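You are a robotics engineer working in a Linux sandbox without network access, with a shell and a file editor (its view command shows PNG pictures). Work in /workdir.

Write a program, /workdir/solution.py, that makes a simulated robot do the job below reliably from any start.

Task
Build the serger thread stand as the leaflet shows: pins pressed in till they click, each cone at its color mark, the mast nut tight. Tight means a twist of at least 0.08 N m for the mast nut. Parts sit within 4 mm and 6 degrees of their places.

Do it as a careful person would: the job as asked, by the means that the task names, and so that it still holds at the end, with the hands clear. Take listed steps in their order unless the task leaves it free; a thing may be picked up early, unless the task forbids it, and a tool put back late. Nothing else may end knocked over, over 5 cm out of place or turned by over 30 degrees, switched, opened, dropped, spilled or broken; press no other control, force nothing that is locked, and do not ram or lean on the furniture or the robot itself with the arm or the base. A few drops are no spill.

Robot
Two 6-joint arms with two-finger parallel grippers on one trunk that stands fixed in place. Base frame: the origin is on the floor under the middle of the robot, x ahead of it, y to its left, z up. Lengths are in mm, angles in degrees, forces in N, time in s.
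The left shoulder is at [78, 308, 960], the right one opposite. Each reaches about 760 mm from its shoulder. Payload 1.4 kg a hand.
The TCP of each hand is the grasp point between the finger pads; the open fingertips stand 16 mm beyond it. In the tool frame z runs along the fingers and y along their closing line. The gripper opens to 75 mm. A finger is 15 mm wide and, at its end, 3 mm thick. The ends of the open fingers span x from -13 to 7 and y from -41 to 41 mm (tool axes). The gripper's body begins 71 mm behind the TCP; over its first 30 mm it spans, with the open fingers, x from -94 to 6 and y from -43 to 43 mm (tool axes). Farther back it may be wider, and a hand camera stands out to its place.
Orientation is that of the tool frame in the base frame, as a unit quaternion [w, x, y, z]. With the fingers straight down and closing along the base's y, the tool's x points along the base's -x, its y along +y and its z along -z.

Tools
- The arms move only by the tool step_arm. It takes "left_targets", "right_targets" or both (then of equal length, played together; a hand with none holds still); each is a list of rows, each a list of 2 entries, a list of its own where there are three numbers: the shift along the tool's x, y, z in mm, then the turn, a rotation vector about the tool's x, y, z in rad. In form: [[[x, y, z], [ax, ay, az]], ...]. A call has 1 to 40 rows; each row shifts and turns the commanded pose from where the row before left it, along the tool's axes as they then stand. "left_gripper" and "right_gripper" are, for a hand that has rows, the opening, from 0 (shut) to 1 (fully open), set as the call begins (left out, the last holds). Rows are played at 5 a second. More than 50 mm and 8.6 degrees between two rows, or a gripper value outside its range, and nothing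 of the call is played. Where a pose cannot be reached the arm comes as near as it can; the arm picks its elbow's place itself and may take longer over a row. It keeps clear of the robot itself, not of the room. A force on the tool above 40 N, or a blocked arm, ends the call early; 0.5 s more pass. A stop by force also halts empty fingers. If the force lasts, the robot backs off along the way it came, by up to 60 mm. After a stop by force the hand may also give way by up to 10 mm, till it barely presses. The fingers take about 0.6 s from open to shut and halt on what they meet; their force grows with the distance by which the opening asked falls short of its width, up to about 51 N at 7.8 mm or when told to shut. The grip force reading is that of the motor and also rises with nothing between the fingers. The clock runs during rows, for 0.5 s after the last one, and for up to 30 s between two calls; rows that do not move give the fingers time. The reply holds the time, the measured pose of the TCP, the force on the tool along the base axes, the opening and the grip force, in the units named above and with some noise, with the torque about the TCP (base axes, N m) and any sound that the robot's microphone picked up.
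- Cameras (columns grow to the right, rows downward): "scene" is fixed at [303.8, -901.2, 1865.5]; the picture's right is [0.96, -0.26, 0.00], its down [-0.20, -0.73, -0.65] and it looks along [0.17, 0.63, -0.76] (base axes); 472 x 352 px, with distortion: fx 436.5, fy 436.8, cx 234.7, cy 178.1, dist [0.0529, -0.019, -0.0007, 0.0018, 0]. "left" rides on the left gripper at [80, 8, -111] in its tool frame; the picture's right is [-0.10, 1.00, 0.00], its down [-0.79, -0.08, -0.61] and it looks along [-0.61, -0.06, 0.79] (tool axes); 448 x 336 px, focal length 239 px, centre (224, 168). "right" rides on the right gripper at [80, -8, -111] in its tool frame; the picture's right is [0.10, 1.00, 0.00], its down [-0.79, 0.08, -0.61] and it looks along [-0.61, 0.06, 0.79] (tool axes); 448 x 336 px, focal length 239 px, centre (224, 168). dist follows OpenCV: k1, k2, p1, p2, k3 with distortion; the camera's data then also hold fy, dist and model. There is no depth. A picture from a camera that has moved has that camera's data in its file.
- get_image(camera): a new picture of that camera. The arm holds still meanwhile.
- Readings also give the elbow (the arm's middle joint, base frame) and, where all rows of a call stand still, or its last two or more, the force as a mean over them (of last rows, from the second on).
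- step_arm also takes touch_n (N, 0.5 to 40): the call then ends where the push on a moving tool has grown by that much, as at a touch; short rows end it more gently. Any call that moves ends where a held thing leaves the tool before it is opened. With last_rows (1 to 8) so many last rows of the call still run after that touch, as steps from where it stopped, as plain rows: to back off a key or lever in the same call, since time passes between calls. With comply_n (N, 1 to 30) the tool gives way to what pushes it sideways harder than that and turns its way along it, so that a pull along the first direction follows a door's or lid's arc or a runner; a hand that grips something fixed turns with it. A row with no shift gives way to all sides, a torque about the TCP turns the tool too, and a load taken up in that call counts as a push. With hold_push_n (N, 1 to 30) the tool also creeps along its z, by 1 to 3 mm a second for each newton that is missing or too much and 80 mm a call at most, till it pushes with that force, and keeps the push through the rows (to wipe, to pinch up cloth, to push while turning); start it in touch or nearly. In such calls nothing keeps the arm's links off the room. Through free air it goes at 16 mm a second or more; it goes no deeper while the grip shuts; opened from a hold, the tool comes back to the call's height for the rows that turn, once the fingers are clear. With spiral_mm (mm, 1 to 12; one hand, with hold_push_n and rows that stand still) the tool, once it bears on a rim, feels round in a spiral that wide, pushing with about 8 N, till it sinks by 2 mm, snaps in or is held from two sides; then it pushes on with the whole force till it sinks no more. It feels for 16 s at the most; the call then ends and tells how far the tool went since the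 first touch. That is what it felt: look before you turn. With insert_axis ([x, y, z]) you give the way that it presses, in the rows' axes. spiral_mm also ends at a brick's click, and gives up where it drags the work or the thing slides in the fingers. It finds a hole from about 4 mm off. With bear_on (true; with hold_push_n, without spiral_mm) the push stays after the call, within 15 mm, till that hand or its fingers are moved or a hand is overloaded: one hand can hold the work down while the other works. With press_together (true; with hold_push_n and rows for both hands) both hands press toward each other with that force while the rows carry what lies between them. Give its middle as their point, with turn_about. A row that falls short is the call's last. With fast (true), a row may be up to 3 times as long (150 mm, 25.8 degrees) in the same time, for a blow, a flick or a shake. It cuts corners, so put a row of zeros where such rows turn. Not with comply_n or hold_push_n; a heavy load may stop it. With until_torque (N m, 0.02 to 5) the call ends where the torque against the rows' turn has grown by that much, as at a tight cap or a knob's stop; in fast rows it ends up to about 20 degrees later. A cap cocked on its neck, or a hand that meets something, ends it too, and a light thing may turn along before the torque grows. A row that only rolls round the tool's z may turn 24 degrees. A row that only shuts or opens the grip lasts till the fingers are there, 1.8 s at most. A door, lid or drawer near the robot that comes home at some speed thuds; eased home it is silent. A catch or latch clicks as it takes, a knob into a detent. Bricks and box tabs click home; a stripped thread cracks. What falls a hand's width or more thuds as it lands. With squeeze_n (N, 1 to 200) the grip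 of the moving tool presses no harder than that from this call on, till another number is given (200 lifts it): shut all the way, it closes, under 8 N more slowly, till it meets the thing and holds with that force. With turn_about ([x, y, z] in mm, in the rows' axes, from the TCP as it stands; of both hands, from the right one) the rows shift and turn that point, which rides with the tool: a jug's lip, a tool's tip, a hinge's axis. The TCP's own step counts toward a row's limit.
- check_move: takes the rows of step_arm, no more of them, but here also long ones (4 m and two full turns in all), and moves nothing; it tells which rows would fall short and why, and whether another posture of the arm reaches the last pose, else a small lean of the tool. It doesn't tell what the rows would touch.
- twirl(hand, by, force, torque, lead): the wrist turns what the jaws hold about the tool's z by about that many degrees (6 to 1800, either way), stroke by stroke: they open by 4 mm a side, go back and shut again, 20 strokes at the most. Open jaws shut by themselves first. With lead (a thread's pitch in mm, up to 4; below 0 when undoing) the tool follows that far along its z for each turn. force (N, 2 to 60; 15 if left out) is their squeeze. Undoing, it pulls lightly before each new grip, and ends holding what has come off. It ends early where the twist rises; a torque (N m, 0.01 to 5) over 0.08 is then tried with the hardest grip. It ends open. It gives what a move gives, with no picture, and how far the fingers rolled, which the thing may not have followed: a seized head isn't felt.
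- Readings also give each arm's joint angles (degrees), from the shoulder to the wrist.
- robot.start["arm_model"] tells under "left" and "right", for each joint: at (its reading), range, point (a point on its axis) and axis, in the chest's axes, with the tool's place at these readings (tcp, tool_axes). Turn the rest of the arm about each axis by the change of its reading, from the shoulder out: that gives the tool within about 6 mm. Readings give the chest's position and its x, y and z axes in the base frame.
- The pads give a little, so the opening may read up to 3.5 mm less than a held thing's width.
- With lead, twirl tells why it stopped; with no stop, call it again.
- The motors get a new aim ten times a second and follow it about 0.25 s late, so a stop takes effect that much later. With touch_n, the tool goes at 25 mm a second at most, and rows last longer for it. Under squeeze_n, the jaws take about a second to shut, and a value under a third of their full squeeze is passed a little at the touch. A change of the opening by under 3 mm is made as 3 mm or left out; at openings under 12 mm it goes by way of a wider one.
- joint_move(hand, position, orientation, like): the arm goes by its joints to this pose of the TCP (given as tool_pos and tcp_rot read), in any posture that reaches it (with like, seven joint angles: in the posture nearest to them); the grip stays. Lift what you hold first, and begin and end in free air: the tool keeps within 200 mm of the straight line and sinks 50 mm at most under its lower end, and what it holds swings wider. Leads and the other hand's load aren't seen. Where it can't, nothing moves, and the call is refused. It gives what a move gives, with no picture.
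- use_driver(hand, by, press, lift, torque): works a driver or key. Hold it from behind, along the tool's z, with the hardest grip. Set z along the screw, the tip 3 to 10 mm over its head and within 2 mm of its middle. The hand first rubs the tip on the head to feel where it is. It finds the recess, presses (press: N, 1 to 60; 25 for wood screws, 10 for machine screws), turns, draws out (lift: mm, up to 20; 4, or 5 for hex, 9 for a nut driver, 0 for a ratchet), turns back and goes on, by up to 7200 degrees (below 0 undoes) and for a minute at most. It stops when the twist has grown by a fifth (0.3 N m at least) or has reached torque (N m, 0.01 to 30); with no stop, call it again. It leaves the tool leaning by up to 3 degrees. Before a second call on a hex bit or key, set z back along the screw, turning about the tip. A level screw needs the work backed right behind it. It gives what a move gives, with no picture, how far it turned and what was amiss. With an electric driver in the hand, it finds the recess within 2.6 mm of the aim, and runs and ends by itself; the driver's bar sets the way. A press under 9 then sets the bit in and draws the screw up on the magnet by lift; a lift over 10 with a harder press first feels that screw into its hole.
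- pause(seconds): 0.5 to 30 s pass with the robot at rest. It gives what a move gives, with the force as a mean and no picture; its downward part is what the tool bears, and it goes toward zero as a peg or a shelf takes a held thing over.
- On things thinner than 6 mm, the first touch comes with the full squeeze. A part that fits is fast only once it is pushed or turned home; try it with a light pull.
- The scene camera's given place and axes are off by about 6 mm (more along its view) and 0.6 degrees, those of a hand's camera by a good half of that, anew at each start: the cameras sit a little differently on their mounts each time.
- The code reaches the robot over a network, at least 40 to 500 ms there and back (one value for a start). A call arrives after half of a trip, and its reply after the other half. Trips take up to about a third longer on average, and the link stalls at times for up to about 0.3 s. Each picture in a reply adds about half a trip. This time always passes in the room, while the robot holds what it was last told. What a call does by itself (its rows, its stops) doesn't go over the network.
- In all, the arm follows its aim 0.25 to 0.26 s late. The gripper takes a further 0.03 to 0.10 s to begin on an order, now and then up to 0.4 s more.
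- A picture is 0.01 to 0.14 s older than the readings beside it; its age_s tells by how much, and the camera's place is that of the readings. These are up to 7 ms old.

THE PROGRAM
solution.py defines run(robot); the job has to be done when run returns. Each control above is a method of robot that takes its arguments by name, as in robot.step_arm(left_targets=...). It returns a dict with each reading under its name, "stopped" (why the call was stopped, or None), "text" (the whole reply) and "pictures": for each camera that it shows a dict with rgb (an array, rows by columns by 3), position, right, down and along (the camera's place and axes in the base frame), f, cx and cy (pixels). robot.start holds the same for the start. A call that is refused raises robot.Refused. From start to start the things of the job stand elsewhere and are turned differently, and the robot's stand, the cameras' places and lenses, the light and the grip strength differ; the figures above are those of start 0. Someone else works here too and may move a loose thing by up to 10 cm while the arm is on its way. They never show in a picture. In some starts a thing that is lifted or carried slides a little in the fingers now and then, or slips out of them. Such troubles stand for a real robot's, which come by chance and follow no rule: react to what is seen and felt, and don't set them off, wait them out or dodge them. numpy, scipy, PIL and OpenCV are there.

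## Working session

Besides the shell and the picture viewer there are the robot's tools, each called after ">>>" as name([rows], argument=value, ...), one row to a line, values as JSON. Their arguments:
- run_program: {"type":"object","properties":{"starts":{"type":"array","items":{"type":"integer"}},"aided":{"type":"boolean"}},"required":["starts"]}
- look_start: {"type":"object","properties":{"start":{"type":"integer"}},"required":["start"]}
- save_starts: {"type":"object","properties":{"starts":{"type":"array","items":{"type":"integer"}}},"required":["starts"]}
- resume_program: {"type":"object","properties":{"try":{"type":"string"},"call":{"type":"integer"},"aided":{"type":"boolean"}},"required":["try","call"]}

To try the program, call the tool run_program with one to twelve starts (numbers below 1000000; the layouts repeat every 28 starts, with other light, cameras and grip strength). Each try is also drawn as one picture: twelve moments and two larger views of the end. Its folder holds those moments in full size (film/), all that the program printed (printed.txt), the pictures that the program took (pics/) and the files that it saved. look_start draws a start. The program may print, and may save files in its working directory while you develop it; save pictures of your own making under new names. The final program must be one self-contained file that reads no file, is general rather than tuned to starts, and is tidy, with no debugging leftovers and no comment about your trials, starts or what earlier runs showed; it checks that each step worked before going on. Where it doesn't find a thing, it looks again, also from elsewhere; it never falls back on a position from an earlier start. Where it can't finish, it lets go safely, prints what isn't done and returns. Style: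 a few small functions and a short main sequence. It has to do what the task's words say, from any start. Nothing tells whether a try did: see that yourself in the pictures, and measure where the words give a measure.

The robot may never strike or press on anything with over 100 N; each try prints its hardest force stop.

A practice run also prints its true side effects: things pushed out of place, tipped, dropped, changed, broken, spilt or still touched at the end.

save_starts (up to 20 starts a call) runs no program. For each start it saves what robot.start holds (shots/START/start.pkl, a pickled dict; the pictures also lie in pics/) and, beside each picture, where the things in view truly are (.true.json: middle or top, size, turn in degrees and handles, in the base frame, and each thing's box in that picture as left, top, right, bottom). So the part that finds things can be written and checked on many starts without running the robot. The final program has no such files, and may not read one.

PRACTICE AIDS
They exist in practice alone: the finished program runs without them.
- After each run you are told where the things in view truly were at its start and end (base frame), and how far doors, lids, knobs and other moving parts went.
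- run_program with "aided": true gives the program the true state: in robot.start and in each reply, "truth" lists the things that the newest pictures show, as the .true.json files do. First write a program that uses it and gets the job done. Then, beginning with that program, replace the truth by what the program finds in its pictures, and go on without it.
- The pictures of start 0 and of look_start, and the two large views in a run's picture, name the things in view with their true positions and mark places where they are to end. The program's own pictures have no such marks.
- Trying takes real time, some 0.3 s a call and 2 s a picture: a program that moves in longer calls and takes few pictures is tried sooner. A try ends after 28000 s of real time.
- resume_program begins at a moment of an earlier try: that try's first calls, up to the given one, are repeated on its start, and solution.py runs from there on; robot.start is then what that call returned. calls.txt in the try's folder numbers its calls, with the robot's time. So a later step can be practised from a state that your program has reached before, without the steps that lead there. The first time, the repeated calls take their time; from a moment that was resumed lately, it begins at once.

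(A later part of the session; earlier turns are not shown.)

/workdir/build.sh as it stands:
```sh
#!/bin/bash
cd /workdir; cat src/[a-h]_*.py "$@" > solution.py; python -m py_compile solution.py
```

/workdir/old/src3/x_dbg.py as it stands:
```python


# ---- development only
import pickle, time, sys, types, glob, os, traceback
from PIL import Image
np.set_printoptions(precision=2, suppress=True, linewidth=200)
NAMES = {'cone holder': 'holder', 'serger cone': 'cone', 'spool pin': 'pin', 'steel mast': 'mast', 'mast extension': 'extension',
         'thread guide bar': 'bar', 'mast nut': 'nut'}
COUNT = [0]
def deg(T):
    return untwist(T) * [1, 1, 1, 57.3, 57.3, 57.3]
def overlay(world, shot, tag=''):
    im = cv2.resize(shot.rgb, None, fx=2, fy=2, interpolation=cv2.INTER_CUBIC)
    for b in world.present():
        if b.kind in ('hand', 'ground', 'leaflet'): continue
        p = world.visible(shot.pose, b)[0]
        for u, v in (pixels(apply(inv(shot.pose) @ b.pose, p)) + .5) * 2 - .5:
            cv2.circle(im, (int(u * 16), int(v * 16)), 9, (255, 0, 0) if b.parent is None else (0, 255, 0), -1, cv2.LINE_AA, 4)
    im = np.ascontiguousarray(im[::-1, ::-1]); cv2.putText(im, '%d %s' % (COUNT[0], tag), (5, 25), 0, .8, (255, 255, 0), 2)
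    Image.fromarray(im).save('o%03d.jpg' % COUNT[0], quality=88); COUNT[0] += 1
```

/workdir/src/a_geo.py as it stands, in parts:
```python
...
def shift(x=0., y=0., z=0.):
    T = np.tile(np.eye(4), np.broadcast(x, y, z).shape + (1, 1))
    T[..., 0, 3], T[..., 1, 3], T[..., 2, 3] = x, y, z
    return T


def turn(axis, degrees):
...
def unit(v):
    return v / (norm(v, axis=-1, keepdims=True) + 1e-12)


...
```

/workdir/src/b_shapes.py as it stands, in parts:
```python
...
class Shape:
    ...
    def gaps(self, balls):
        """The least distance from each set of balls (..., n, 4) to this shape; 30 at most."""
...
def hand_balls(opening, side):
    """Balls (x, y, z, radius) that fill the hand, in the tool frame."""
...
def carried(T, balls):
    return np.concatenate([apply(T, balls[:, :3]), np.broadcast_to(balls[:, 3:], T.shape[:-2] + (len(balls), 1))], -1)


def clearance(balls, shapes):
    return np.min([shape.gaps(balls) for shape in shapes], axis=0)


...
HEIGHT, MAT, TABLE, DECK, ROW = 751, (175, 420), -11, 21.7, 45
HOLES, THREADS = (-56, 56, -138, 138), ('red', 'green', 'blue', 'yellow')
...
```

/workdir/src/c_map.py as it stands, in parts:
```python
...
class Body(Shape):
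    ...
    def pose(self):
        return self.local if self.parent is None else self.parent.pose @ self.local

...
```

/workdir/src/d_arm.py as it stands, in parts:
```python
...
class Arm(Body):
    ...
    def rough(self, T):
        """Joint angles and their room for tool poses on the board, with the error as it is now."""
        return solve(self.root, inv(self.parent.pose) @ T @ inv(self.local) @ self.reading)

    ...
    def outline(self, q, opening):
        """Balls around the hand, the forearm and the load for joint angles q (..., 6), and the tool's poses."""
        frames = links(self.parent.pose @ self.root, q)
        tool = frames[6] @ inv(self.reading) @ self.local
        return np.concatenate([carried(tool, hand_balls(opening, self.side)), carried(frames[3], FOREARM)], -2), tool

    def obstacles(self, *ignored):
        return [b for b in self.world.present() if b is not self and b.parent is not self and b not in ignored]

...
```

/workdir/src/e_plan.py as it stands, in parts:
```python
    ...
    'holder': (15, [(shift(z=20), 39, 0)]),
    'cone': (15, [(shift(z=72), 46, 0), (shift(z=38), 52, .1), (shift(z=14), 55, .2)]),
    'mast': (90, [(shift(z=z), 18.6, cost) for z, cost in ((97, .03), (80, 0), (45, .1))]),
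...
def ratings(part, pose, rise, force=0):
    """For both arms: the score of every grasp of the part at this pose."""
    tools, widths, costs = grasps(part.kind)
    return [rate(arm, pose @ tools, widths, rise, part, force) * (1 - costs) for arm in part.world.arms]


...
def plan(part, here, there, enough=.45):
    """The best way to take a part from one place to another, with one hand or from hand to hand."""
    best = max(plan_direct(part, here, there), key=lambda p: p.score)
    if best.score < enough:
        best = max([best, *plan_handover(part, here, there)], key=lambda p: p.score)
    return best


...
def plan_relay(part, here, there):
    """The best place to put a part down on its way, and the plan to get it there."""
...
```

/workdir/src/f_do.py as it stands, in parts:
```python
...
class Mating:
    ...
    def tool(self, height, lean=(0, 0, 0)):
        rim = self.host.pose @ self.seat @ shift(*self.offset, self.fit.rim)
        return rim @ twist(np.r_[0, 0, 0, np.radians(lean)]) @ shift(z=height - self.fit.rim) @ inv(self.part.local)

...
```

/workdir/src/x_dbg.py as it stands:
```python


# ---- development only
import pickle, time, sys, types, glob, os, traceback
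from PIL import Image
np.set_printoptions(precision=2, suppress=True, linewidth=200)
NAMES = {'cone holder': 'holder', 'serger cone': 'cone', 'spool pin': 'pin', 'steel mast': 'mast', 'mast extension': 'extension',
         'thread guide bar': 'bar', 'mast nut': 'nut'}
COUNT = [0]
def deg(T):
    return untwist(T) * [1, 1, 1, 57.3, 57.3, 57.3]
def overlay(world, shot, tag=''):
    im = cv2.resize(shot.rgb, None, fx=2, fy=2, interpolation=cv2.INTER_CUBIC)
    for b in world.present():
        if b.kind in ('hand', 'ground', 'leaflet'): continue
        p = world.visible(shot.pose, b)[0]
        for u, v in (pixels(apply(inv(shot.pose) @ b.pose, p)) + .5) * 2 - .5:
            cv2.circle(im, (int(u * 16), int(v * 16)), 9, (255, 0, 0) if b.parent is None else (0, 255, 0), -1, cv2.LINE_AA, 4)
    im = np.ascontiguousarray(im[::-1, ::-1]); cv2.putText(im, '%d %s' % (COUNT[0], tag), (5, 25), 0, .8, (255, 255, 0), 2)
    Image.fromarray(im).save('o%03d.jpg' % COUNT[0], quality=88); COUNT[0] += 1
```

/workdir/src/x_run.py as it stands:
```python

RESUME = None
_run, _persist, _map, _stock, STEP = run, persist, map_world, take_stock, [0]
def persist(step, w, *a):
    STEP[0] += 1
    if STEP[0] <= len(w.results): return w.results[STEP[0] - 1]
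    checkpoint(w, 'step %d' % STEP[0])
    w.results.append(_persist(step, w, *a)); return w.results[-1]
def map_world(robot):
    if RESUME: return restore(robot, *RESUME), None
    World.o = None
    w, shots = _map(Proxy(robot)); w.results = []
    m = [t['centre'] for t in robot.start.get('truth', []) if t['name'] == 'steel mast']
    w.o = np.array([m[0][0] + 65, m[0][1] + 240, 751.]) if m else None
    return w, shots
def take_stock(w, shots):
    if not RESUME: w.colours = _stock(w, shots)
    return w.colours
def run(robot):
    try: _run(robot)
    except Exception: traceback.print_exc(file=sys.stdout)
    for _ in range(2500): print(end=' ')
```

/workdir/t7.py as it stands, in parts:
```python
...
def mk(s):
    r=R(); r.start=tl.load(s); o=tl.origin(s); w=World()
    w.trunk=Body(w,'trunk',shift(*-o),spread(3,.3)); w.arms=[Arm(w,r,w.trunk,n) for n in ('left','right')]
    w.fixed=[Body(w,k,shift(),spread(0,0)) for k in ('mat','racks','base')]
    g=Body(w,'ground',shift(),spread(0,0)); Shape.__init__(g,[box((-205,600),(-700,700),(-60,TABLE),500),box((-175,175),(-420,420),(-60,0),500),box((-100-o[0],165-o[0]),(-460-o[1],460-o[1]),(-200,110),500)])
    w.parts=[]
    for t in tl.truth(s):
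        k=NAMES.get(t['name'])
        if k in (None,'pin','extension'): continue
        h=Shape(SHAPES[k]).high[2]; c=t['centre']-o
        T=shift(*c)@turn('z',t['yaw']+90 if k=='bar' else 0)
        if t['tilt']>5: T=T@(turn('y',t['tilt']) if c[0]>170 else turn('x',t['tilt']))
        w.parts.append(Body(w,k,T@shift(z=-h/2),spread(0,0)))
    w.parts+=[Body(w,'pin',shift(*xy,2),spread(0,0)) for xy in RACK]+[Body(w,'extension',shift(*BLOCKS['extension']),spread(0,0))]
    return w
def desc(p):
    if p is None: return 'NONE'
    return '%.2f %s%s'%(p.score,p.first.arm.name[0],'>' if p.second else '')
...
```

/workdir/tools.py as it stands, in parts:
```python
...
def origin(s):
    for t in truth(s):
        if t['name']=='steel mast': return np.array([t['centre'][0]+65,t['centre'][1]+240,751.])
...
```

View /workdir/v/a.png

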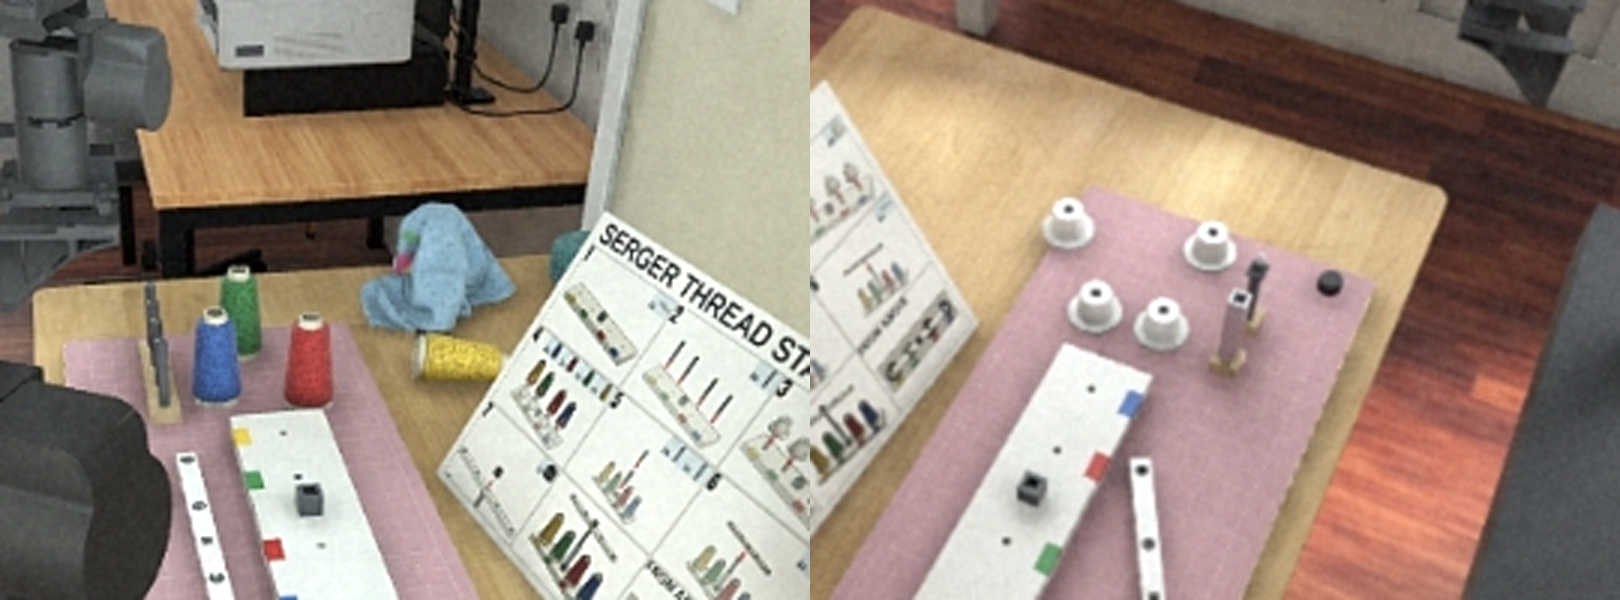

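```bash
cd /workdir; export OMP_NUM_THREADS=1 OPENBLAS_NUM_THREADS=1; cat > t18.py <<'EOF'
from t7 import *
import t7
for s,foot,ax in ((6,(740.7,369,767),(.98,-.2,-.07)),(15,(736.7,409.4,767.7),(.99,.07,-.09))):
    w=mk(s); o=tl.origin(s); arm=w.arms[0]
    p=max([q for q in w.parts if q.kind=='cone'],key=lambda q:q.pose[0,3])
    z=unit(np.array(ax)); y=unit(np.cross((0,0,1),z)); T=shift(*(np.array(foot)-o)); T[:3,:3]=np.c_[np.cross(y,z),y,z]; p.local=T
    for q in w.parts:
        if q is not p and q.kind=='cone': q.known=False
    print(s,'rating',[r.max() for r in ratings(p,p.pose,30)])
    obst=[b for b in arm.obstacles(p,arm.other) if b.kind!='leaflet']
    for zz in (14,8,2):
      for back in (0,6,11):
        tools=(p.pose@turn('z',np.arange(0,360,15))[:,None]@shift(z=zz)@turn('y',np.arange(0,360,3))@shift(z=-back)).reshape(-1,4,4)
        q,room=arm.rough(tools); gap=clearance(arm.outline(q,75)[0],obst); own=p.gaps(carried(tools,np.vstack([hand_balls(57, 0), (70, 0, -98, 40)])))
        ok=(gap>1)&(own>0); k=np.where(ok,room,-99).argmax()
        print(zz,back,'room %.1f gap %.1f own %.1f'%(room[k],gap[k],own[k]),'q',q[k].round(),'dir',tools[k][:3,2],'x',tools[k][:3,0],'lift room %.1f'%arm.rough(shift(z=30)@tools[k])[1])
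EOF
python t18.py
```

```text
6 rating [np.float64(0.23905613650198151), np.float64(-0.6625)]
14 0 room 0.8 gap 2.5 own 0.7 q [  5.  87. -67.  19.  -4.  23.] dir [ 0.78 -0.   -0.62] x [-0.59  0.33 -0.74] lift room 0.7
14 6 room 3.1 gap 6.3 own 1.0 q [  5.  82. -58.  15.  -4.  23.] dir [ 0.78 -0.   -0.62] x [-0.59  0.33 -0.74] lift room 2.9
14 11 room 9.5 gap 2.7 own 0.3 q [  6.  76. -45.   5.  -6.  23.] dir [ 0.81 -0.02 -0.58] x [-0.54  0.33 -0.77] lift room 9.4
8 0 room 3.6 gap 3.0 own 1.4 q [  5.  82. -57.  14.  -4.  23.] dir [ 0.78 -0.   -0.62] x [-0.59  0.33 -0.74] lift room 3.5
8 6 room 6.0 gap 6.7 own 1.2 q [  5.  79. -51.  11.  -4.  23.] dir [ 0.78 -0.   -0.62] x [-0.59  0.33 -0.74] lift room 5.8
8 11 room 12.3 gap 3.1 own 0.9 q [  6.  74. -41.   2.  -6.  23.] dir [ 0.81 -0.02 -0.58] x [-0.54  0.33 -0.77] lift room 12.3
2 0 room 6.5 gap 3.4 own 1.4 q [  5.  79. -50.  10.  -4.  23.] dir [ 0.78 -0.   -0.62] x [-0.59  0.33 -0.74] lift room 6.4
2 6 room 8.9 gap 7.1 own 0.7 q [  5.  76. -46.   9.  -5.  23.] dir [ 0.78 -0.   -0.62] x [-0.59  0.33 -0.74] lift room 8.6
2 11 room 21.1 gap 1.3 own 1.0 q [  3.  71. -30.  -9.   4.  34.] dir [ 0.84  0.11 -0.53] x [-0.5   0.53 -0.69] lift room 21.5
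15 rating [np.float64(-0.6625), np.float64(-0.6625)]
14 0 room -3.9 gap 2.9 own 0.7 q [  7.  91. -76.  25.   7.  14.] dir [ 0.74  0.2  -0.64] x [-0.67  0.16 -0.73] lift room -4.1
14 6 room 3.2 gap 3.3 own 1.1 q [  7.  83. -58.  13.   6.  14.] dir [ 0.78  0.2  -0.6 ] x [-0.63  0.17 -0.76] lift room 3.1
14 11 room 5.2 gap 6.3 own 0.3 q [  7.  80. -53.  10.   6.  14.] dir [ 0.78  0.2  -0.6 ] x [-0.63  0.17 -0.76] lift room 5.1
8 0 room -0.9 gap 3.4 own 1.4 q [  7.  91. -76.  25.   7.  14.] dir [ 0.74  0.2  -0.64] x [-0.67  0.16 -0.73] lift room -1.1
8 6 room 6.2 gap 3.8 own 1.2 q [  7.  79. -51.   9.   6.  14.] dir [ 0.78  0.2  -0.6 ] x [-0.63  0.17 -0.76] lift room 6.1
8 11 room 14.2 gap 1.4 own 0.9 q [  4.  75. -38.  -5.  15.  26.] dir [ 0.8   0.31 -0.51] x [-0.59  0.39 -0.7 ] lift room 14.8
2 0 room 2.1 gap 3.9 own 1.4 q [  7.  84. -62.  18.   7.  14.] dir [ 0.74  0.2  -0.64] x [-0.67  0.16 -0.73] lift room 1.8
2 6 room 9.2 gap 4.4 own 0.7 q [  7.  76. -46.   6.   6.  14.] dir [ 0.78  0.2  -0.6 ] x [-0.63  0.17 -0.76] lift room 9.1
2 11 room 17.2 gap 1.9 own 1.2 q [  4.  73. -34.  -7.  15.  26.] dir [ 0.8   0.31 -0.51] x [-0.59  0.39 -0.7 ] lift room 17.8
```

```bash
cd /workdir; export OMP_NUM_THREADS=1 OPENBLAS_NUM_THREADS=1
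sed -i "s/(shift(z=14), 55, .2)\]),/(shift(z=16), 55, .2), (shift(z=7), 55, .25)]),/" src/e_plan.py
sed -i "s/^        if t\['tilt'\]>5: T=T@(turn('y'/        if k=='cone' and t['tilt']>5: T=T@turn('z',t['yaw']%180-90)\n&/" t7.py
cat > t19.py <<'EOF'
from t7 import *
for s in map(int,sys.argv[1:]):
    w=mk(s); t0=time.time()
    p=max([q for q in w.parts if q.kind=='cone'],key=lambda q:q.pose[0,3])
    k=0
    for q in w.parts:
        if q is not p and q.kind=='cone': q.local=shift(ROW,HOLES[k],DECK+4); k+=1
    for q,y in zip([q for q in w.parts if q.kind=='pin'],HOLES): q.local=shift(ROW,y,DECK-12)
    goal=shift(ROW,138,DECK+4)
    there=ratings(p,goal,86,5); here=ratings(p,p.pose,30); pl=plan(p,here,there); t1=time.time()
    sc,f,rest=plan_relay(p,here,there)
    print(s,'here %.2f there %.2f %.2f'%(here[0].max(),there[0].max(),there[1].max()),desc(pl),pl.first.tool[:3,3].round(),pl.first.tool[:3,2],'relay %.2f'%sc,desc(f),'%.0fs %.0fs'%(t1-t0,time.time()-t1),flush=True)
EOF
(python t19.py 6 2 3 4 5 7 > /tmp/a.txt &) ; python t19.py 15 8 10 11 22 27; sleep 5; cat /tmp/a.txt
```

```text
15 here 0.33 there 0.98 0.35 0.24 l> [-6. -3. -2.] [0.51 0.29 0.81] relay 0.40 0.40 l> 1s 8s
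8 here 0.90 there 0.99 0.88 0.59 l> [ 0.  0. 38.] [0.74 0.   0.67] relay 0.55 0.55 l> 2s 2s
10 here 0.86 there 0.99 0.88 0.59 l> [ 0.  0. 38.] [0.67 0.   0.74] relay 0.61 0.61 l> 2s 2s
11 here 0.75 there 0.99 0.69 0.51 l> [ 0.  0. 16.] [0.67 0.   0.74] relay 0.60 0.60 l> 2s 2s
22 here 0.75 there 0.99 0.76 0.53 l> [ 0.  0. 16.] [0.67 0.   0.74] relay 0.60 0.60 l> 2s 2s
27 here 0.75 there 0.99 0.65 0.49 l> [ 0.  0. 16.] [0.67 0.   0.74] relay 0.60 0.60 l> 2s 1s
6 here 0.33 there 0.98 0.35 0.24 l> [-6. -3. -2.] [0.51 0.29 0.81] relay 0.40 0.40 l> 1s 8s
2 here 0.73 there 0.99 0.65 0.48 l> [-4.  0. 33.] [0.59 0.   0.81] relay 0.59 0.59 l> 1s 1s
3 here 0.93 there 0.99 0.77 0.55 l> [ 0.  0. 38.] [0.67 0.   0.74] relay 0.62 0.62 l> 2s 2s
4 here 0.91 there 0.99 0.88 0.59 l> [ 0.  0. 38.] [0.67 0.   0.74] relay 0.62 0.62 l> 2s 2s
5 here 0.72 there 0.98 0.81 0.53 l> [-4.  0. 33.] [0.59 0.   0.81] relay 0.59 0.59 l> 2s 2s
7 here 0.62 there 0.99 -0.61 0.00 l [ 0.  0. 72.] [0.59 0.   0.81] relay 0.55 0.55 l> 1s 2s
```

```bash
cd /workdir; ./build.sh src/x_dbg.py src/x_log.py src/x_run.py; python -m pyflakes solution.py 2>/dev/null | head
```

```text
(no output)
```

>>> run_program(starts=[56,58,61,62,63,65,68,71,72,74,78,80], aided=true)

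```text
start 56: the program ran to its end; ended at 2880 s after 1409 calls; force stops 0; side effects: stand guide is still touched; picture: runs/025_start56/film.png
truly, at the start (base frame, mm): cone holder middle [580.0, -275.0, 768.0], turned -90.0 degrees; serger cone middle [688.0, 341.0, 803.0], turned -170.0 degrees; cone holder middle [406.0, -315.0, 768.0], turned -63.0 degrees; serger cone middle [575.0, 325.0, 803.0], turned -90.0 degrees; cone holder middle [670.0, -275.0, 768.0], turned -90.0 degrees; serger cone middle [665.0, 233.0, 803.0], turned -90.0 degrees; cone holder middle [671.0, -379.0, 768.0], turned -176.0 degrees; serger cone middle [575.0, 233.0, 803.0], turned -90.0 degrees; steel mast middle [500.0, -260.0, 806.0], turned -90.0 degrees; mast extension middle [500.0, -320.0, 807.0], turned -90.0 degrees; thread guide bar middle [447.0, -44.0, 757.0], turned 79.0 degrees; spool pin middle [495.0, 345.0, 799.0], turned -90.0 degrees; spool pin middle [495.0, 299.0, 799.0], turned -90.0 degrees; spool pin middle [495.0, 253.0, 799.0], turned -90.0 degrees; spool pin middle [495.0, 207.0, 799.0], turned -90.0 degrees; mast nut middle [520.0, -449.0, 754.0], turned 36.0 degrees
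truly, at the end (base frame, mm): serger cone middle [609.0, 118.0, 829.0], turned 169.0 degrees; cone holder middle [610.0, 36.0, 790.0], turned -21.0 degrees; serger cone middle [610.0, 36.0, 829.0], turned -121.0 degrees; cone holder middle [609.0, -158.0, 790.0], turned -93.0 degrees; serger cone middle [609.0, -76.0, 829.0], turned -123.0 degrees; cone holder middle [609.0, -76.0, 790.0], turned -144.0 degrees; serger cone middle [608.0, -157.0, 829.0], turned -93.0 degrees; steel mast middle [610.0, -20.0, 828.0], turned -90.0 degrees; mast extension middle [610.0, -20.0, 919.0], turned -89.0 degrees; thread guide bar middle [268.0, 460.0, 978.0], turned 1.0 degrees; mast nut middle [520.0, -451.0, 754.0], turned 40.0 degrees

start 58: the program ran to its end; ended at 1362 s after 602 calls; force stops 0; side effects: none; picture: runs/025_start58/film.png
truly, at the start (base frame, mm): cone holder middle [480.0, -175.0, 768.0], turned -90.0 degrees; serger cone middle [544.0, 440.0, 803.0], turned 87.0 degrees; cone holder middle [416.0, -339.0, 768.0], turned -154.0 degrees; serger cone middle [475.0, 425.0, 803.0], turned -90.0 degrees; cone holder middle [562.0, -154.0, 768.0], turned -82.0 degrees; serger cone middle [740.0, 326.0, 763.0], turned 83.0 degrees; cone holder middle [663.0, -268.0, 763.0], turned -150.0 degrees; serger cone middle [501.0, 353.0, 803.0], turned -169.0 degrees; steel mast middle [400.0, -160.0, 806.0], turned -90.0 degrees; mast extension middle [400.0, -220.0, 807.0], turned -90.0 degrees; thread guide bar middle [395.0, 80.0, 757.0], turned -89.0 degrees; spool pin middle [395.0, 445.0, 799.0], turned -90.0 degrees; spool pin middle [395.0, 399.0, 799.0], turned -90.0 degrees; spool pin middle [395.0, 353.0, 799.0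], turned -90.0 degrees; spool pin middle [395.0, 307.0, 799.0], turned -90.0 degrees; mast nut middle [314.0, -266.0, 759.0], turned 25.0 degrees
truly, at the end (base frame, mm): cone holder middle [510.0, 218.0, 790.0], turned -29.0 degrees; serger cone middle [324.0, -20.0, 803.0], turned 24.0 degrees; cone holder middle [510.0, 136.0, 790.0], turned -112.0 degrees; serger cone middle [509.0, 137.0, 829.0], turned -121.0 degrees; cone holder middle [510.0, -58.0, 790.0], turned -91.0 degrees; serger cone middle [510.0, 23.0, 829.0], turned 45.0 degrees; cone holder middle [510.0, 24.0, 790.0], turned -134.0 degrees; serger cone middle [510.0, -58.0, 829.0], turned 132.0 degrees; steel mast middle [400.0, -160.0, 806.0], turned -90.0 degrees; mast extension middle [400.0, -220.0, 807.0], turned -90.0 degrees; thread guide bar middle [395.0, 80.0, 757.0], turned -89.0 degrees; spool pin middle [510.0, 218.0, 807.0], turned -120.0 degrees; mast nut middle [314.0, -266.0, 759.0], turned 25.0 degrees

start 61: the program ran to its end; ended at 1881 s after 919 calls; force stops 0; side effects: none; picture: runs/025_start61/film.png
truly, at the start (base frame, mm): cone holder middle [502.0, -249.0, 768.0], turned -176.0 degrees; serger cone middle [735.0, 322.0, 763.0], turned 79.0 degrees; cone holder middle [336.0, -300.0, 768.0], turned 143.0 degrees; serger cone middle [453.0, 330.0, 803.0], turned 93.0 degrees; cone holder middle [589.0, -259.0, 768.0], turned 29.0 degrees; serger cone middle [553.0, 231.0, 803.0], turned -102.0 degrees; cone holder middle [542.0, -357.0, 768.0], turned 94.0 degrees; serger cone middle [467.0, 253.0, 803.0], turned 17.0 degrees; steel mast middle [400.0, -260.0, 806.0], turned -90.0 degrees; mast extension middle [400.0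, -320.0, 807.0], turned -90.0 degrees; thread guide bar middle [395.0, -20.0, 757.0], turned -89.0 degrees; spool pin middle [395.0, 345.0, 799.0], turned -90.0 degrees; spool pin middle [395.0, 299.0, 799.0], turned -90.0 degrees; spool pin middle [395.0, 253.0, 799.0], turned -90.0 degrees; spool pin middle [395.0, 207.0, 799.0], turned -90.0 degrees; mast nut middle [445.0, -457.0, 753.0], turned 6.0 degrees
truly, at the end (base frame, mm): cone holder middle [510.0, -158.0, 790.0], turned -129.0 degrees; serger cone middle [510.0, 116.0, 829.0], turned 124.0 degrees; cone holder middle [510.0, 118.0, 790.0], turned 129.0 degrees; serger cone middle [510.0, 36.0, 829.0], turned 63.0 degrees; cone holder middle [509.0, -76.0, 790.0], turned 70.0 degrees; serger cone middle [509.0, -75.0, 829.0], turned -147.0 degrees; cone holder middle [510.0, 36.0, 790.0], turned 129.0 degrees; serger cone middle [509.0, -159.0, 829.0], turned -21.0 degrees; steel mast middle [510.0, -20.0, 828.0], turned -91.0 degrees; mast extension middle [510.0, -20.0, 919.0], turned -93.0 degrees; thread guide bar middle [510.0, -20.0, 959.0], turned -93.0 degrees; mast nut middle [510.0, -20.0, 973.0], turned 27.0 degrees

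start 62: the program ran to its end; ended at 1554 s after 688 calls; force stops 0; side effects: none; picture: runs/025_start62/film.png
truly, at the start (base frame, mm): cone holder middle [532.0, -153.0, 768.0], turned 175.0 degrees; serger cone middle [793.0, 357.0, 763.0], turned -106.0 degrees; cone holder middle [470.0, -298.0, 768.0], turned 121.0 degrees; serger cone middle [547.0, 441.0, 803.0], turned -127.0 degrees; cone holder middle [642.0, -162.0, 768.0], turned -58.0 degrees; serger cone middle [605.0, 311.0, 803.0], turned 120.0 degrees; cone holder middle [651.0, -257.0, 768.0], turned 12.0 degrees; serger cone middle [506.0, 337.0, 803.0], turned 127.0 degrees; steel mast middle [450.0, -160.0, 806.0], turned -90.0 degrees; mast extension middle [450.0, -220.0, 807.0], turned -90.0 degrees; thread guide bar middle [461.0, 60.0, 757.0], turned 91.0 degrees; spool pin middle [445.0, 445.0, 799.0], turned -90.0 degrees; spool pin middle [445.0, 399.0, 799.0], turned -90.0 degrees; spool pin middle [445.0, 353.0, 799.0], turned -90.0 degrees; spool pin middle [445.0, 307.0, 799.0], turned -90.0 degrees; mast nut middle [374.0, -249.0, 759.0], turned -99.0 degrees
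truly, at the end (base frame, mm): cone holder middle [532.0, -153.0, 768.0], turned 175.0 degrees; serger cone middle [793.0, 357.0, 763.0], turned -106.0 degrees; cone holder middle [560.0, 24.0, 790.0], turned 148.0 degrees; serger cone middle [547.0, 441.0, 803.0], turned -127.0 degrees; cone holder middle [560.0, -58.0, 790.0], turned -72.0 degrees; serger cone middle [605.0, 311.0, 803.0], turned 121.0 degrees; cone holder middle [560.0, 136.0, 790.0], turned 7.0 degrees; serger cone middle [559.0, 289.0, 787.0], turned 80.0 degrees; steel mast middle [450.0, -160.0, 806.0], turned -90.0 degrees; mast extension middle [450.0, -220.0, 807.0], turned -90.0 degrees; thread guide bar middle [461.0, 60.0, 757.0], turned 91.0 degrees; spool pin middle [559.0, -58.0, 807.0], turned -150.0 degrees; spool pin middle [560.0, 136.0, 807.0], turned -120.0 degrees; spool pin middle [560.0, 218.0, 807.0], turned -105.0 degrees; spool pin middle [560.0, 24.0, 807.0], turned -120.0 degrees; mast nut middle [374.0, -249.0, 759.0], turned -99.0 degrees

start 63: the program ran to its end; ended at 1270 s after 619 calls; force stops 1, the hardest at 40 N; side effects: none; picture: runs/025_start63/film.png
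truly, at the start (base frame, mm): cone holder middle [480.0, -125.0, 768.0], turned -90.0 degrees; serger cone middle [737.0, 463.0, 763.0], turned -97.0 degrees; cone holder middle [309.0, -142.0, 768.0], turned -104.0 degrees; serger cone middle [475.0, 475.0, 803.0], turned -90.0 degrees; cone holder middle [570.0, -125.0, 768.0], turned -90.0 degrees; serger cone middle [594.0, 378.0, 803.0], turned 77.0 degrees; cone holder middle [656.0, -132.0, 764.0], turned 96.0 degrees; serger cone middle [475.0, 383.0, 803.0], turned -90.0 degrees; steel mast middle [400.0, -110.0, 806.0], turned -90.0 degrees; mast extension middle [400.0, -170.0, 807.0], turned -90.0 degrees; thread guide bar middle [395.0, 130.0, 757.0], turned -89.0 degrees; spool pin middle [395.0, 495.0, 799.0], turned -90.0 degrees; spool pin middle [395.0, 449.0, 799.0], turned -90.0 degrees; spool pin middle [395.0, 403.0, 799.0], turned -90.0 degrees; spool pin middle [395.0, 357.0, 799.0], turned -90.0 degrees; mast nut middle [378.0, -268.0, 759.0], turned 104.0 degrees
truly, at the end (base frame, mm): cone holder middle [480.0, -125.0, 768.0], turned -90.0 degrees; serger cone middle [737.0, 463.0, 763.0], turned -97.0 degrees; serger cone middle [475.0, 475.0, 803.0], turned -90.0 degrees; cone holder middle [509.0, -8.0, 790.0], turned -98.0 degrees; serger cone middle [594.0, 378.0, 803.0], turned 77.0 degrees; serger cone middle [475.0, 383.0, 803.0], turned -90.0 degrees; steel mast middle [397.0, -110.0, 806.0], turned -90.0 degrees; mast extension middle [400.0, -170.0, 807.0], turned -90.0 degrees; thread guide bar middle [395.0, 130.0, 757.0], turned -88.0 degrees; spool pin middle [509.0, -8.0, 807.0], turned -150.0 degrees; spool pin middle [510.0, 186.0, 807.0], turned -135.0 degrees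; spool pin middle [510.0, 268.0, 807.0], turned -105.0 degrees; mast nut middle [378.0, -268.0, 759.0], turned 104.0 degrees; thread stand project board middle [465.0, 130.0, 754.0], turned -90.0 degrees

start 65: the program ran to its end; ended at 1619 s after 952 calls; force stops 0; side effects: none; picture: runs/025_start65/film.png
truly, at the start (base frame, mm): cone holder middle [430.0, -225.0, 768.0], turned -90.0 degrees; serger cone middle [571.0, 379.0, 803.0], turned 109.0 degrees; cone holder middle [408.0, -383.0, 768.0], turned -177.0 degrees; serger cone middle [425.0, 375.0, 803.0], turned -90.0 degrees; cone holder middle [520.0, -225.0, 768.0], turned -90.0 degrees; serger cone middle [551.0, 295.0, 803.0], turned -171.0 degrees; cone holder middle [619.0, -343.0, 757.0], turned 61.0 degrees; serger cone middle [425.0, 283.0, 803.0], turned -90.0 degrees; steel mast middle [350.0, -210.0, 806.0], turned -90.0 degrees; mast extension middle [350.0, -270.0, 807.0], turned -90.0 degrees; thread guide bar middle [309.0, 42.0, 757.0], turned 113.0 degrees; spool pin middle [345.0, 395.0, 799.0], turned -90.0 degrees; spool pin middle [345.0, 349.0, 799.0], turned -90.0 degrees; spool pin middle [345.0, 303.0, 799.0], turned -90.0 degrees; spool pin middle [345.0, 257.0, 799.0], turned -90.0 degrees; mast nut middle [281.0, -327.0, 759.0], turned 161.0 degrees
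truly, at the end (base frame, mm): cone holder middle [459.0, 168.0, 790.0], turned -147.0 degrees; serger cone middle [459.0, 168.0, 829.0], turned 84.0 degrees; cone holder middle [460.0, 86.0, 790.0], turned -109.0 degrees; serger cone middle [460.0, 87.0, 829.0], turned -136.0 degrees; cone holder middle [460.0, -26.0, 790.0], turned -73.0 degrees; serger cone middle [460.0, -26.0, 829.0], turned 143.0 degrees; serger cone middle [458.0, -108.0, 829.0], turned -140.0 degrees; steel mast middle [460.0, 30.0, 828.0], turned 0.0 degrees; mast extension middle [460.0, 30.0, 919.0], turned -90.0 degrees; thread guide bar middle [460.0, 30.0, 959.0], turned 90.0 degrees; mast nut middle [281.0, -327.0, 759.0], turned 161.0 degrees

start 68: the program ran to its end; ended at 1829 s after 872 calls; force stops 0; side effects: none; picture: runs/025_start68/film.png
truly, at the start (base frame, mm): cone holder middle [530.0, -175.0, 768.0], turned -90.0 degrees; serger cone middle [689.0, 429.0, 803.0], turned 93.0 degrees; cone holder middle [511.0, -324.0, 768.0], turned -171.0 degrees; serger cone middle [496.0, 442.0, 803.0], turned 174.0 degrees; cone holder middle [460.0, -79.0, 768.0], turned 103.0 degrees; serger cone middle [640.0, 347.0, 803.0], turned 160.0 degrees; cone holder middle [600.0, -288.0, 768.0], turned -74.0 degrees; serger cone middle [508.0, 348.0, 803.0], turned 57.0 degrees; steel mast middle [450.0, -160.0, 806.0], turned -90.0 degrees; mast extension middle [450.0, -220.0, 807.0], turned -90.0 degrees; thread guide bar middle [371.0, 263.0, 757.0], turned 100.0 degrees; spool pin middle [445.0, 445.0, 799.0], turned -90.0 degrees; spool pin middle [445.0, 399.0, 799.0], turned -90.0 degrees; spool pin middle [445.0, 353.0, 799.0], turned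 -90.0 degrees; spool pin middle [445.0, 307.0, 799.0], turned -90.0 degrees; mast nut middle [411.0, -301.0, 759.0], turned -176.0 degrees
truly, at the end (base frame, mm): serger cone middle [560.0, 218.0, 829.0], turned 70.0 degrees; cone holder middle [560.0, 24.0, 790.0], turned -169.0 degrees; serger cone middle [561.0, 136.0, 829.0], turned 144.0 degrees; cone holder middle [560.0, 136.0, 790.0], turned 133.0 degrees; serger cone middle [560.0, 24.0, 829.0], turned 96.0 degrees; cone holder middle [560.0, -58.0, 790.0], turned -57.0 degrees; serger cone middle [559.0, -57.0, 829.0], turned 27.0 degrees; steel mast middle [560.0, 80.0, 828.0], turned -90.0 degrees; mast extension middle [560.0, 80.0, 919.0], turned -88.0 degrees; thread guide bar middle [560.0, 80.0, 959.0], turned 89.0 degrees; mast nut middle [560.0, 80.0, 973.0], turned 98.0 degrees

start 71: the program ran to its end; ended at 352 s after 189 calls; force stops 0; side effects: none; picture: runs/025_start71/film.png
truly, at the start (base frame, mm): cone holder middle [530.0, -175.0, 768.0], turned -90.0 degrees; serger cone middle [787.0, 413.0, 763.0], turned 78.0 degrees; cone holder middle [523.0, -299.0, 768.0], turned -86.0 degrees; serger cone middle [501.0, 426.0, 803.0], turned -73.0 degrees; cone holder middle [604.0, -166.0, 768.0], turned 90.0 degrees; serger cone middle [615.0, 333.0, 803.0], turned -90.0 degrees; cone holder middle [681.0, -262.0, 768.0], turned 128.0 degrees; serger cone middle [525.0, 333.0, 803.0], turned -90.0 degrees; steel mast middle [450.0, -160.0, 806.0], turned -90.0 degrees; mast extension middle [450.0, -220.0, 807.0], turned -90.0 degrees; thread guide bar middle [413.0, 126.0, 757.0], turned -62.0 degrees; spool pin middle [445.0, 445.0, 799.0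], turned -90.0 degrees; spool pin middle [445.0, 399.0, 799.0], turned -90.0 degrees; spool pin middle [445.0, 353.0, 799.0], turned -90.0 degrees; spool pin middle [445.0, 307.0, 799.0], turned -90.0 degrees; mast nut middle [386.0, -308.0, 759.0], turned 5.0 degrees
truly, at the end (base frame, mm): cone holder middle [530.0, -175.0, 768.0], turned -90.0 degrees; serger cone middle [787.0, 413.0, 763.0], turned 78.0 degrees; cone holder middle [523.0, -299.0, 768.0], turned -86.0 degrees; serger cone middle [501.0, 426.0, 803.0], turned -73.0 degrees; cone holder middle [604.0, -166.0, 768.0], turned 90.0 degrees; serger cone middle [615.0, 333.0, 803.0], turned -90.0 degrees; cone holder middle [681.0, -262.0, 768.0], turned 128.0 degrees; serger cone middle [525.0, 333.0, 803.0], turned -90.0 degrees; steel mast middle [450.0, -160.0, 806.0], turned -90.0 degrees; mast extension middle [450.0, -220.0, 807.0], turned -90.0 degrees; thread guide bar middle [413.0, 126.0, 757.0], turned -62.0 degrees; spool pin middle [562.0, -58.0, 807.0], turned -104.0 degrees; spool pin middle [560.0, 24.0, 807.0], turned -134.0 degrees; spool pin middle [560.0, 218.0, 807.0], turned -107.0 degrees; spool pin middle [560.0, 136.0, 807.0], turned -107.0 degrees; mast nut middle [386.0, -308.0, 759.0], turned 5.0 degrees

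start 72: the program ran to its end; ended at 3626 s after 1914 calls; force stops 0; side effects: none; picture: runs/025_start72/film.png
truly, at the start (base frame, mm): cone holder middle [580.0, -325.0, 768.0], turned -90.0 degrees; serger cone middle [739.0, 256.0, 803.0], turned 104.0 degrees; cone holder middle [404.0, -403.0, 768.0], turned 35.0 degrees; serger cone middle [575.0, 275.0, 803.0], turned -90.0 degrees; cone holder middle [670.0, -325.0, 768.0], turned -90.0 degrees; serger cone middle [656.0, 221.0, 803.0], turned 95.0 degrees; cone holder middle [710.0, -413.0, 768.0], turned 98.0 degrees; serger cone middle [575.0, 183.0, 803.0], turned -90.0 degrees; steel mast middle [500.0, -310.0, 806.0], turned -90.0 degrees; mast extension middle [500.0, -370.0, 807.0], turned -90.0 degrees; thread guide bar middle [495.0, -70.0, 757.0], turned -89.0 degrees; spool pin middle [495.0, 295.0, 799.0], turned -90.0 degrees; spool pin middle [495.0, 249.0, 799.0], turned -90.0 degrees; spool pin middle [495.0, 203.0, 799.0], turned -90.0 degrees; spool pin middle [495.0, 157.0, 799.0], turned -90.0 degrees; mast nut middle [452.0, -503.0, 753.0], turned -4.0 degrees
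truly, at the end (base frame, mm): cone holder middle [610.0, 69.0, 790.0], turned 2.0 degrees; serger cone middle [611.0, 68.0, 829.0], turned 73.0 degrees; cone holder middle [609.0, -126.0, 790.0], turned 62.0 degrees; serger cone middle [609.0, -13.0, 829.0], turned -119.0 degrees; cone holder middle [610.0, -208.0, 790.0], turned -39.0 degrees; serger cone middle [610.0, -127.0, 829.0], turned 27.0 degrees; cone holder middle [610.0, -14.0, 790.0], turned 133.0 degrees; serger cone middle [611.0, -208.0, 829.0], turned -124.0 degrees; steel mast middle [610.0, -70.0, 828.0], turned -90.0 degrees; mast extension middle [610.0, -70.0, 919.0], turned -88.0 degrees; thread guide bar middle [610.0, -70.0, 959.0], turned -92.0 degrees; mast nut middle [610.0, -70.0, 973.0], turned -48.0 degrees

start 74: the program ran to its end; ended at 1758 s after 930 calls; force stops 0; side effects: none; picture: runs/025_start74/film.png
truly, at the start (base frame, mm): cone holder middle [534.0, -248.0, 768.0], turned 170.0 degrees; serger cone middle [670.0, 273.0, 792.0], turned -92.0 degrees; cone holder middle [488.0, -354.0, 768.0], turned 12.0 degrees; serger cone middle [475.0, 325.0, 803.0], turned -90.0 degrees; cone holder middle [382.0, -119.0, 768.0], turned -87.0 degrees; serger cone middle [552.0, 249.0, 803.0], turned -133.0 degrees; cone holder middle [658.0, -315.0, 764.0], turned -34.0 degrees; serger cone middle [475.0, 233.0, 803.0], turned -90.0 degrees; steel mast middle [400.0, -260.0, 806.0], turned -90.0 degrees; mast extension middle [400.0, -320.0, 807.0], turned -90.0 degrees; thread guide bar middle [304.0, -141.0, 757.0], turned 91.0 degrees; spool pin middle [395.0, 345.0, 799.0], turned -90.0 degrees; spool pin middle [395.0, 299.0, 799.0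], turned -90.0 degrees; spool pin middle [395.0, 253.0, 799.0], turned -90.0 degrees; spool pin middle [395.0, 207.0, 799.0], turned -90.0 degrees; mast nut middle [350.0, -387.0, 759.0], turned -105.0 degrees
truly, at the end (base frame, mm): cone holder middle [509.0, 118.0, 790.0], turned -139.0 degrees; serger cone middle [509.0, 118.0, 829.0], turned -110.0 degrees; cone holder middle [510.0, -158.0, 790.0], turned 23.0 degrees; serger cone middle [508.0, 37.0, 829.0], turned -120.0 degrees; cone holder middle [510.0, -76.0, 790.0], turned -79.0 degrees; serger cone middle [510.0, -76.0, 829.0], turned -174.0 degrees; cone holder middle [509.0, 36.0, 790.0], turned -12.0 degrees; serger cone middle [510.0, -159.0, 829.0], turned -131.0 degrees; steel mast middle [510.0, -20.0, 828.0], turned -90.0 degrees; mast extension middle [510.0, -20.0, 919.0], turned -88.0 degrees; thread guide bar middle [510.0, -20.0, 959.0], turned -92.0 degrees; mast nut middle [510.0, -20.0, 973.0], turned 174.0 degrees

start 78: the program ran to its end; ended at 2346 s after 1175 calls; force stops 0; side effects: none; picture: runs/025_start78/film.png
truly, at the start (base frame, mm): cone holder middle [396.0, -131.0, 768.0], turned 1.0 degrees; serger cone middle [549.0, 356.0, 803.0], turned 11.0 degrees; cone holder middle [486.0, -284.0, 768.0], turned 67.0 degrees; serger cone middle [475.0, 375.0, 803.0], turned -90.0 degrees; cone holder middle [583.0, -223.0, 768.0], turned 176.0 degrees; serger cone middle [721.0, 262.0, 763.0], turned 96.0 degrees; cone holder middle [596.0, -336.0, 768.0], turned 139.0 degrees; serger cone middle [475.0, 283.0, 803.0], turned -90.0 degrees; steel mast middle [400.0, -210.0, 806.0], turned -90.0 degrees; mast extension middle [400.0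, -270.0, 807.0], turned -90.0 degrees; thread guide bar middle [312.0, -16.0, 757.0], turned 80.0 degrees; spool pin middle [395.0, 395.0, 799.0], turned -90.0 degrees; spool pin middle [395.0, 349.0, 799.0], turned -90.0 degrees; spool pin middle [395.0, 303.0, 799.0], turned -90.0 degrees; spool pin middle [395.0, 257.0, 799.0], turned -90.0 degrees; mast nut middle [390.0, -408.0, 753.0], turned -2.0 degrees
truly, at the end (base frame, mm): serger cone middle [511.0, 168.0, 829.0], turned -11.0 degrees; serger cone middle [510.0, 85.0, 829.0], turned -132.0 degrees; cone holder middle [510.0, -108.0, 790.0], turned -173.0 degrees; serger cone middle [511.0, -26.0, 829.0], turned 8.0 degrees; cone holder middle [510.0, -26.0, 790.0], turned 172.0 degrees; serger cone middle [508.0, -108.0, 829.0], turned -101.0 degrees; steel mast middle [510.0, 30.0, 828.0], turned -90.0 degrees; mast extension middle [510.0, 30.0, 919.0], turned -88.0 degrees; thread guide bar middle [510.0, 30.0, 959.0], turned 88.0 degrees; mast nut middle [510.0, 30.0, 973.0], turned -40.0 degrees

start 80: the program ran to its end; ended at 1735 s after 948 calls; force stops 0; side effects: none; picture: runs/025_start80/film.png
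truly, at the start (base frame, mm): cone holder middle [530.0, -225.0, 768.0], turned -90.0 degrees; serger cone middle [718.0, 368.0, 792.0], turned 63.0 degrees; cone holder middle [489.0, -330.0, 768.0], turned 16.0 degrees; serger cone middle [525.0, 375.0, 803.0], turned -90.0 degrees; cone holder middle [618.0, -198.0, 768.0], turned -78.0 degrees; serger cone middle [596.0, 283.0, 803.0], turned -89.0 degrees; cone holder middle [676.0, -307.0, 768.0], turned 45.0 degrees; serger cone middle [525.0, 283.0, 803.0], turned -90.0 degrees; steel mast middle [450.0, -210.0, 806.0], turned -90.0 degrees; mast extension middle [450.0, -270.0, 807.0], turned -90.0 degrees; thread guide bar middle [407.0, -30.0, 757.0], turned -64.0 degrees; spool pin middle [445.0, 395.0, 799.0], turned -90.0 degrees; spool pin middle [445.0, 349.0, 799.0], turned -90.0 degrees; spool pin middle [445.0, 303.0, 799.0], turned -90.0 degrees; spool pin middle [445.0, 257.0, 799.0], turned -90.0 degrees; mast nut middle [422.0, -427.0, 748.0], turned 74.0 degrees
truly, at the end (base frame, mm): cone holder middle [560.0, 168.0, 790.0], turned -100.0 degrees; serger cone middle [561.0, 168.0, 829.0], turned 47.0 degrees; cone holder middle [560.0, 86.0, 790.0], turned 31.0 degrees; serger cone middle [561.0, 86.0, 829.0], turned -132.0 degrees; cone holder middle [560.0, -26.0, 790.0], turned -86.0 degrees; serger cone middle [560.0, -26.0, 829.0], turned -123.0 degrees; cone holder middle [560.0, -108.0, 790.0], turned 37.0 degrees; serger cone middle [561.0, -108.0, 829.0], turned -107.0 degrees; steel mast middle [560.0, 30.0, 828.0], turned -89.0 degrees; mast extension middle [560.0, 30.0, 919.0], turned -86.0 degrees; thread guide bar middle [560.0, 30.0, 959.0], turned -91.0 degrees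; mast nut middle [560.0, 30.0, 973.0], turned -6.0 degrees
```

```bash
cd /workdir; for d in runs/025_*; do echo "== $d"; grep -E "^(Trouble|Gave|The stand|Traceback|Nothing|CHECK|[A-Za-z]*Error)" $d/printed.txt | awk '/^CHECK/{s=$4; next} {print "  step " s ": " substr($0,1,150)}' | uniq -c; done
```

```text
== runs/025_start56
      1   step 5: Trouble: a nut has moved
      1   step 9: Trouble: a cone has moved
      1   step 14: Trouble: a nut has moved
      1   step 15: Trouble: the bar does not go home
      2   step 15: Trouble: the bar does not go on
      2   step 15: Trouble: the bar does not go home
      1   step 15: Trouble: the bar does not go on
      1   step 15: Gave up: too many tries at one step. Not in place or not tight: bar, nut.
== runs/025_start58
      1   step 5: Trouble: a bar has moved
      6   step 12: Trouble: the cone does not go home
      1   step 12: Gave up: too many tries at one step. Not in place or not tight: mast, extension, cone, bar, nut.
== runs/025_start61
      1   step 9: Trouble: a cone has moved
      1   step 14: Trouble: a nut has moved
      1   step 16: Trouble: cannot make out the scene round the nut
      1   step 16: The stand is built.
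== runs/025_start62
      1   step 3: Trouble: a cone has moved
      1   step 4: Trouble: a cone has moved
      1   step 8: Trouble: a mast has moved
      3   step 8: Trouble: cannot find the mast
      1   step 8: Trouble: a extension has moved
      1   step 8: Trouble: a holder has moved
      1   step 8: Gave up: too many tries at one step. Not in place or not tight: mast, extension, cone, cone, cone, cone, bar, holder, nut.
== runs/025_start63
      1   step 6: Trouble: a holder has moved
      1   step 7: Trouble: missed the holder
      1   step 7: Trouble: cannot find the holder
      1   step 7: Trouble: the right arm was stopped: stopped in row 9 (right hand): the force on the tool passed its limit at 40 N (the readings are from after the sto
      1   step 8: Trouble: a mast has moved
      5   step 8: Trouble: a extension has moved
      1   step 8: Gave up: too many tries at one step. Not in place or not tight: mast, extension, cone, cone, cone, cone, bar, holder, nut.
== runs/025_start65
      1   step 10: Trouble: the left arm was stopped: stopped in row 4 (left hand): the held thing left the tool; the commanded pose is now the measured one
      1   step 16: Trouble: missed the nut
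      2   step 16: Trouble: cannot find the nut
      3   step 16: Trouble: cannot reach the nut
      1   step 16: Gave up: too many tries at one step. Not in place or not tight: nut.
== runs/025_start68
      1   step 9: Trouble: a cone has moved
      1   step 16: The stand is built.
== runs/025_start71
      6   step 5: Trouble: cannot make out the scene round the holder
      1   step 5: Gave up: too many tries at one step. Not in place or not tight: mast, extension, cone, cone, cone, cone, bar, holder, holder, holder, holder, nut.
== runs/025_start72
      1   step 1: Trouble: a nut has moved
      1   step 3: Trouble: a cone has moved
      1   step 8: Trouble: a cone has moved
      1   step 15: Trouble: a nut has moved
      1   step 15: Trouble: cannot find the nut
      5   step 16: Trouble: the nut does not go on
      1   step 16: The stand is built.
== runs/025_start74
      1   step 9: Trouble: a cone has moved
      1   step 16: Trouble: the nut does not go on
      1   step 16: The stand is built.
== runs/025_start78
      1   step 14: Trouble: a nut has moved
      2   step 16: Trouble: the nut does not go on
      1   step 16: The stand is built.
== runs/025_start80
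      1   step 5: Trouble: a holder has moved
      2   step 9: Trouble: a cone has moved
      1   step 16: The stand is built.
```

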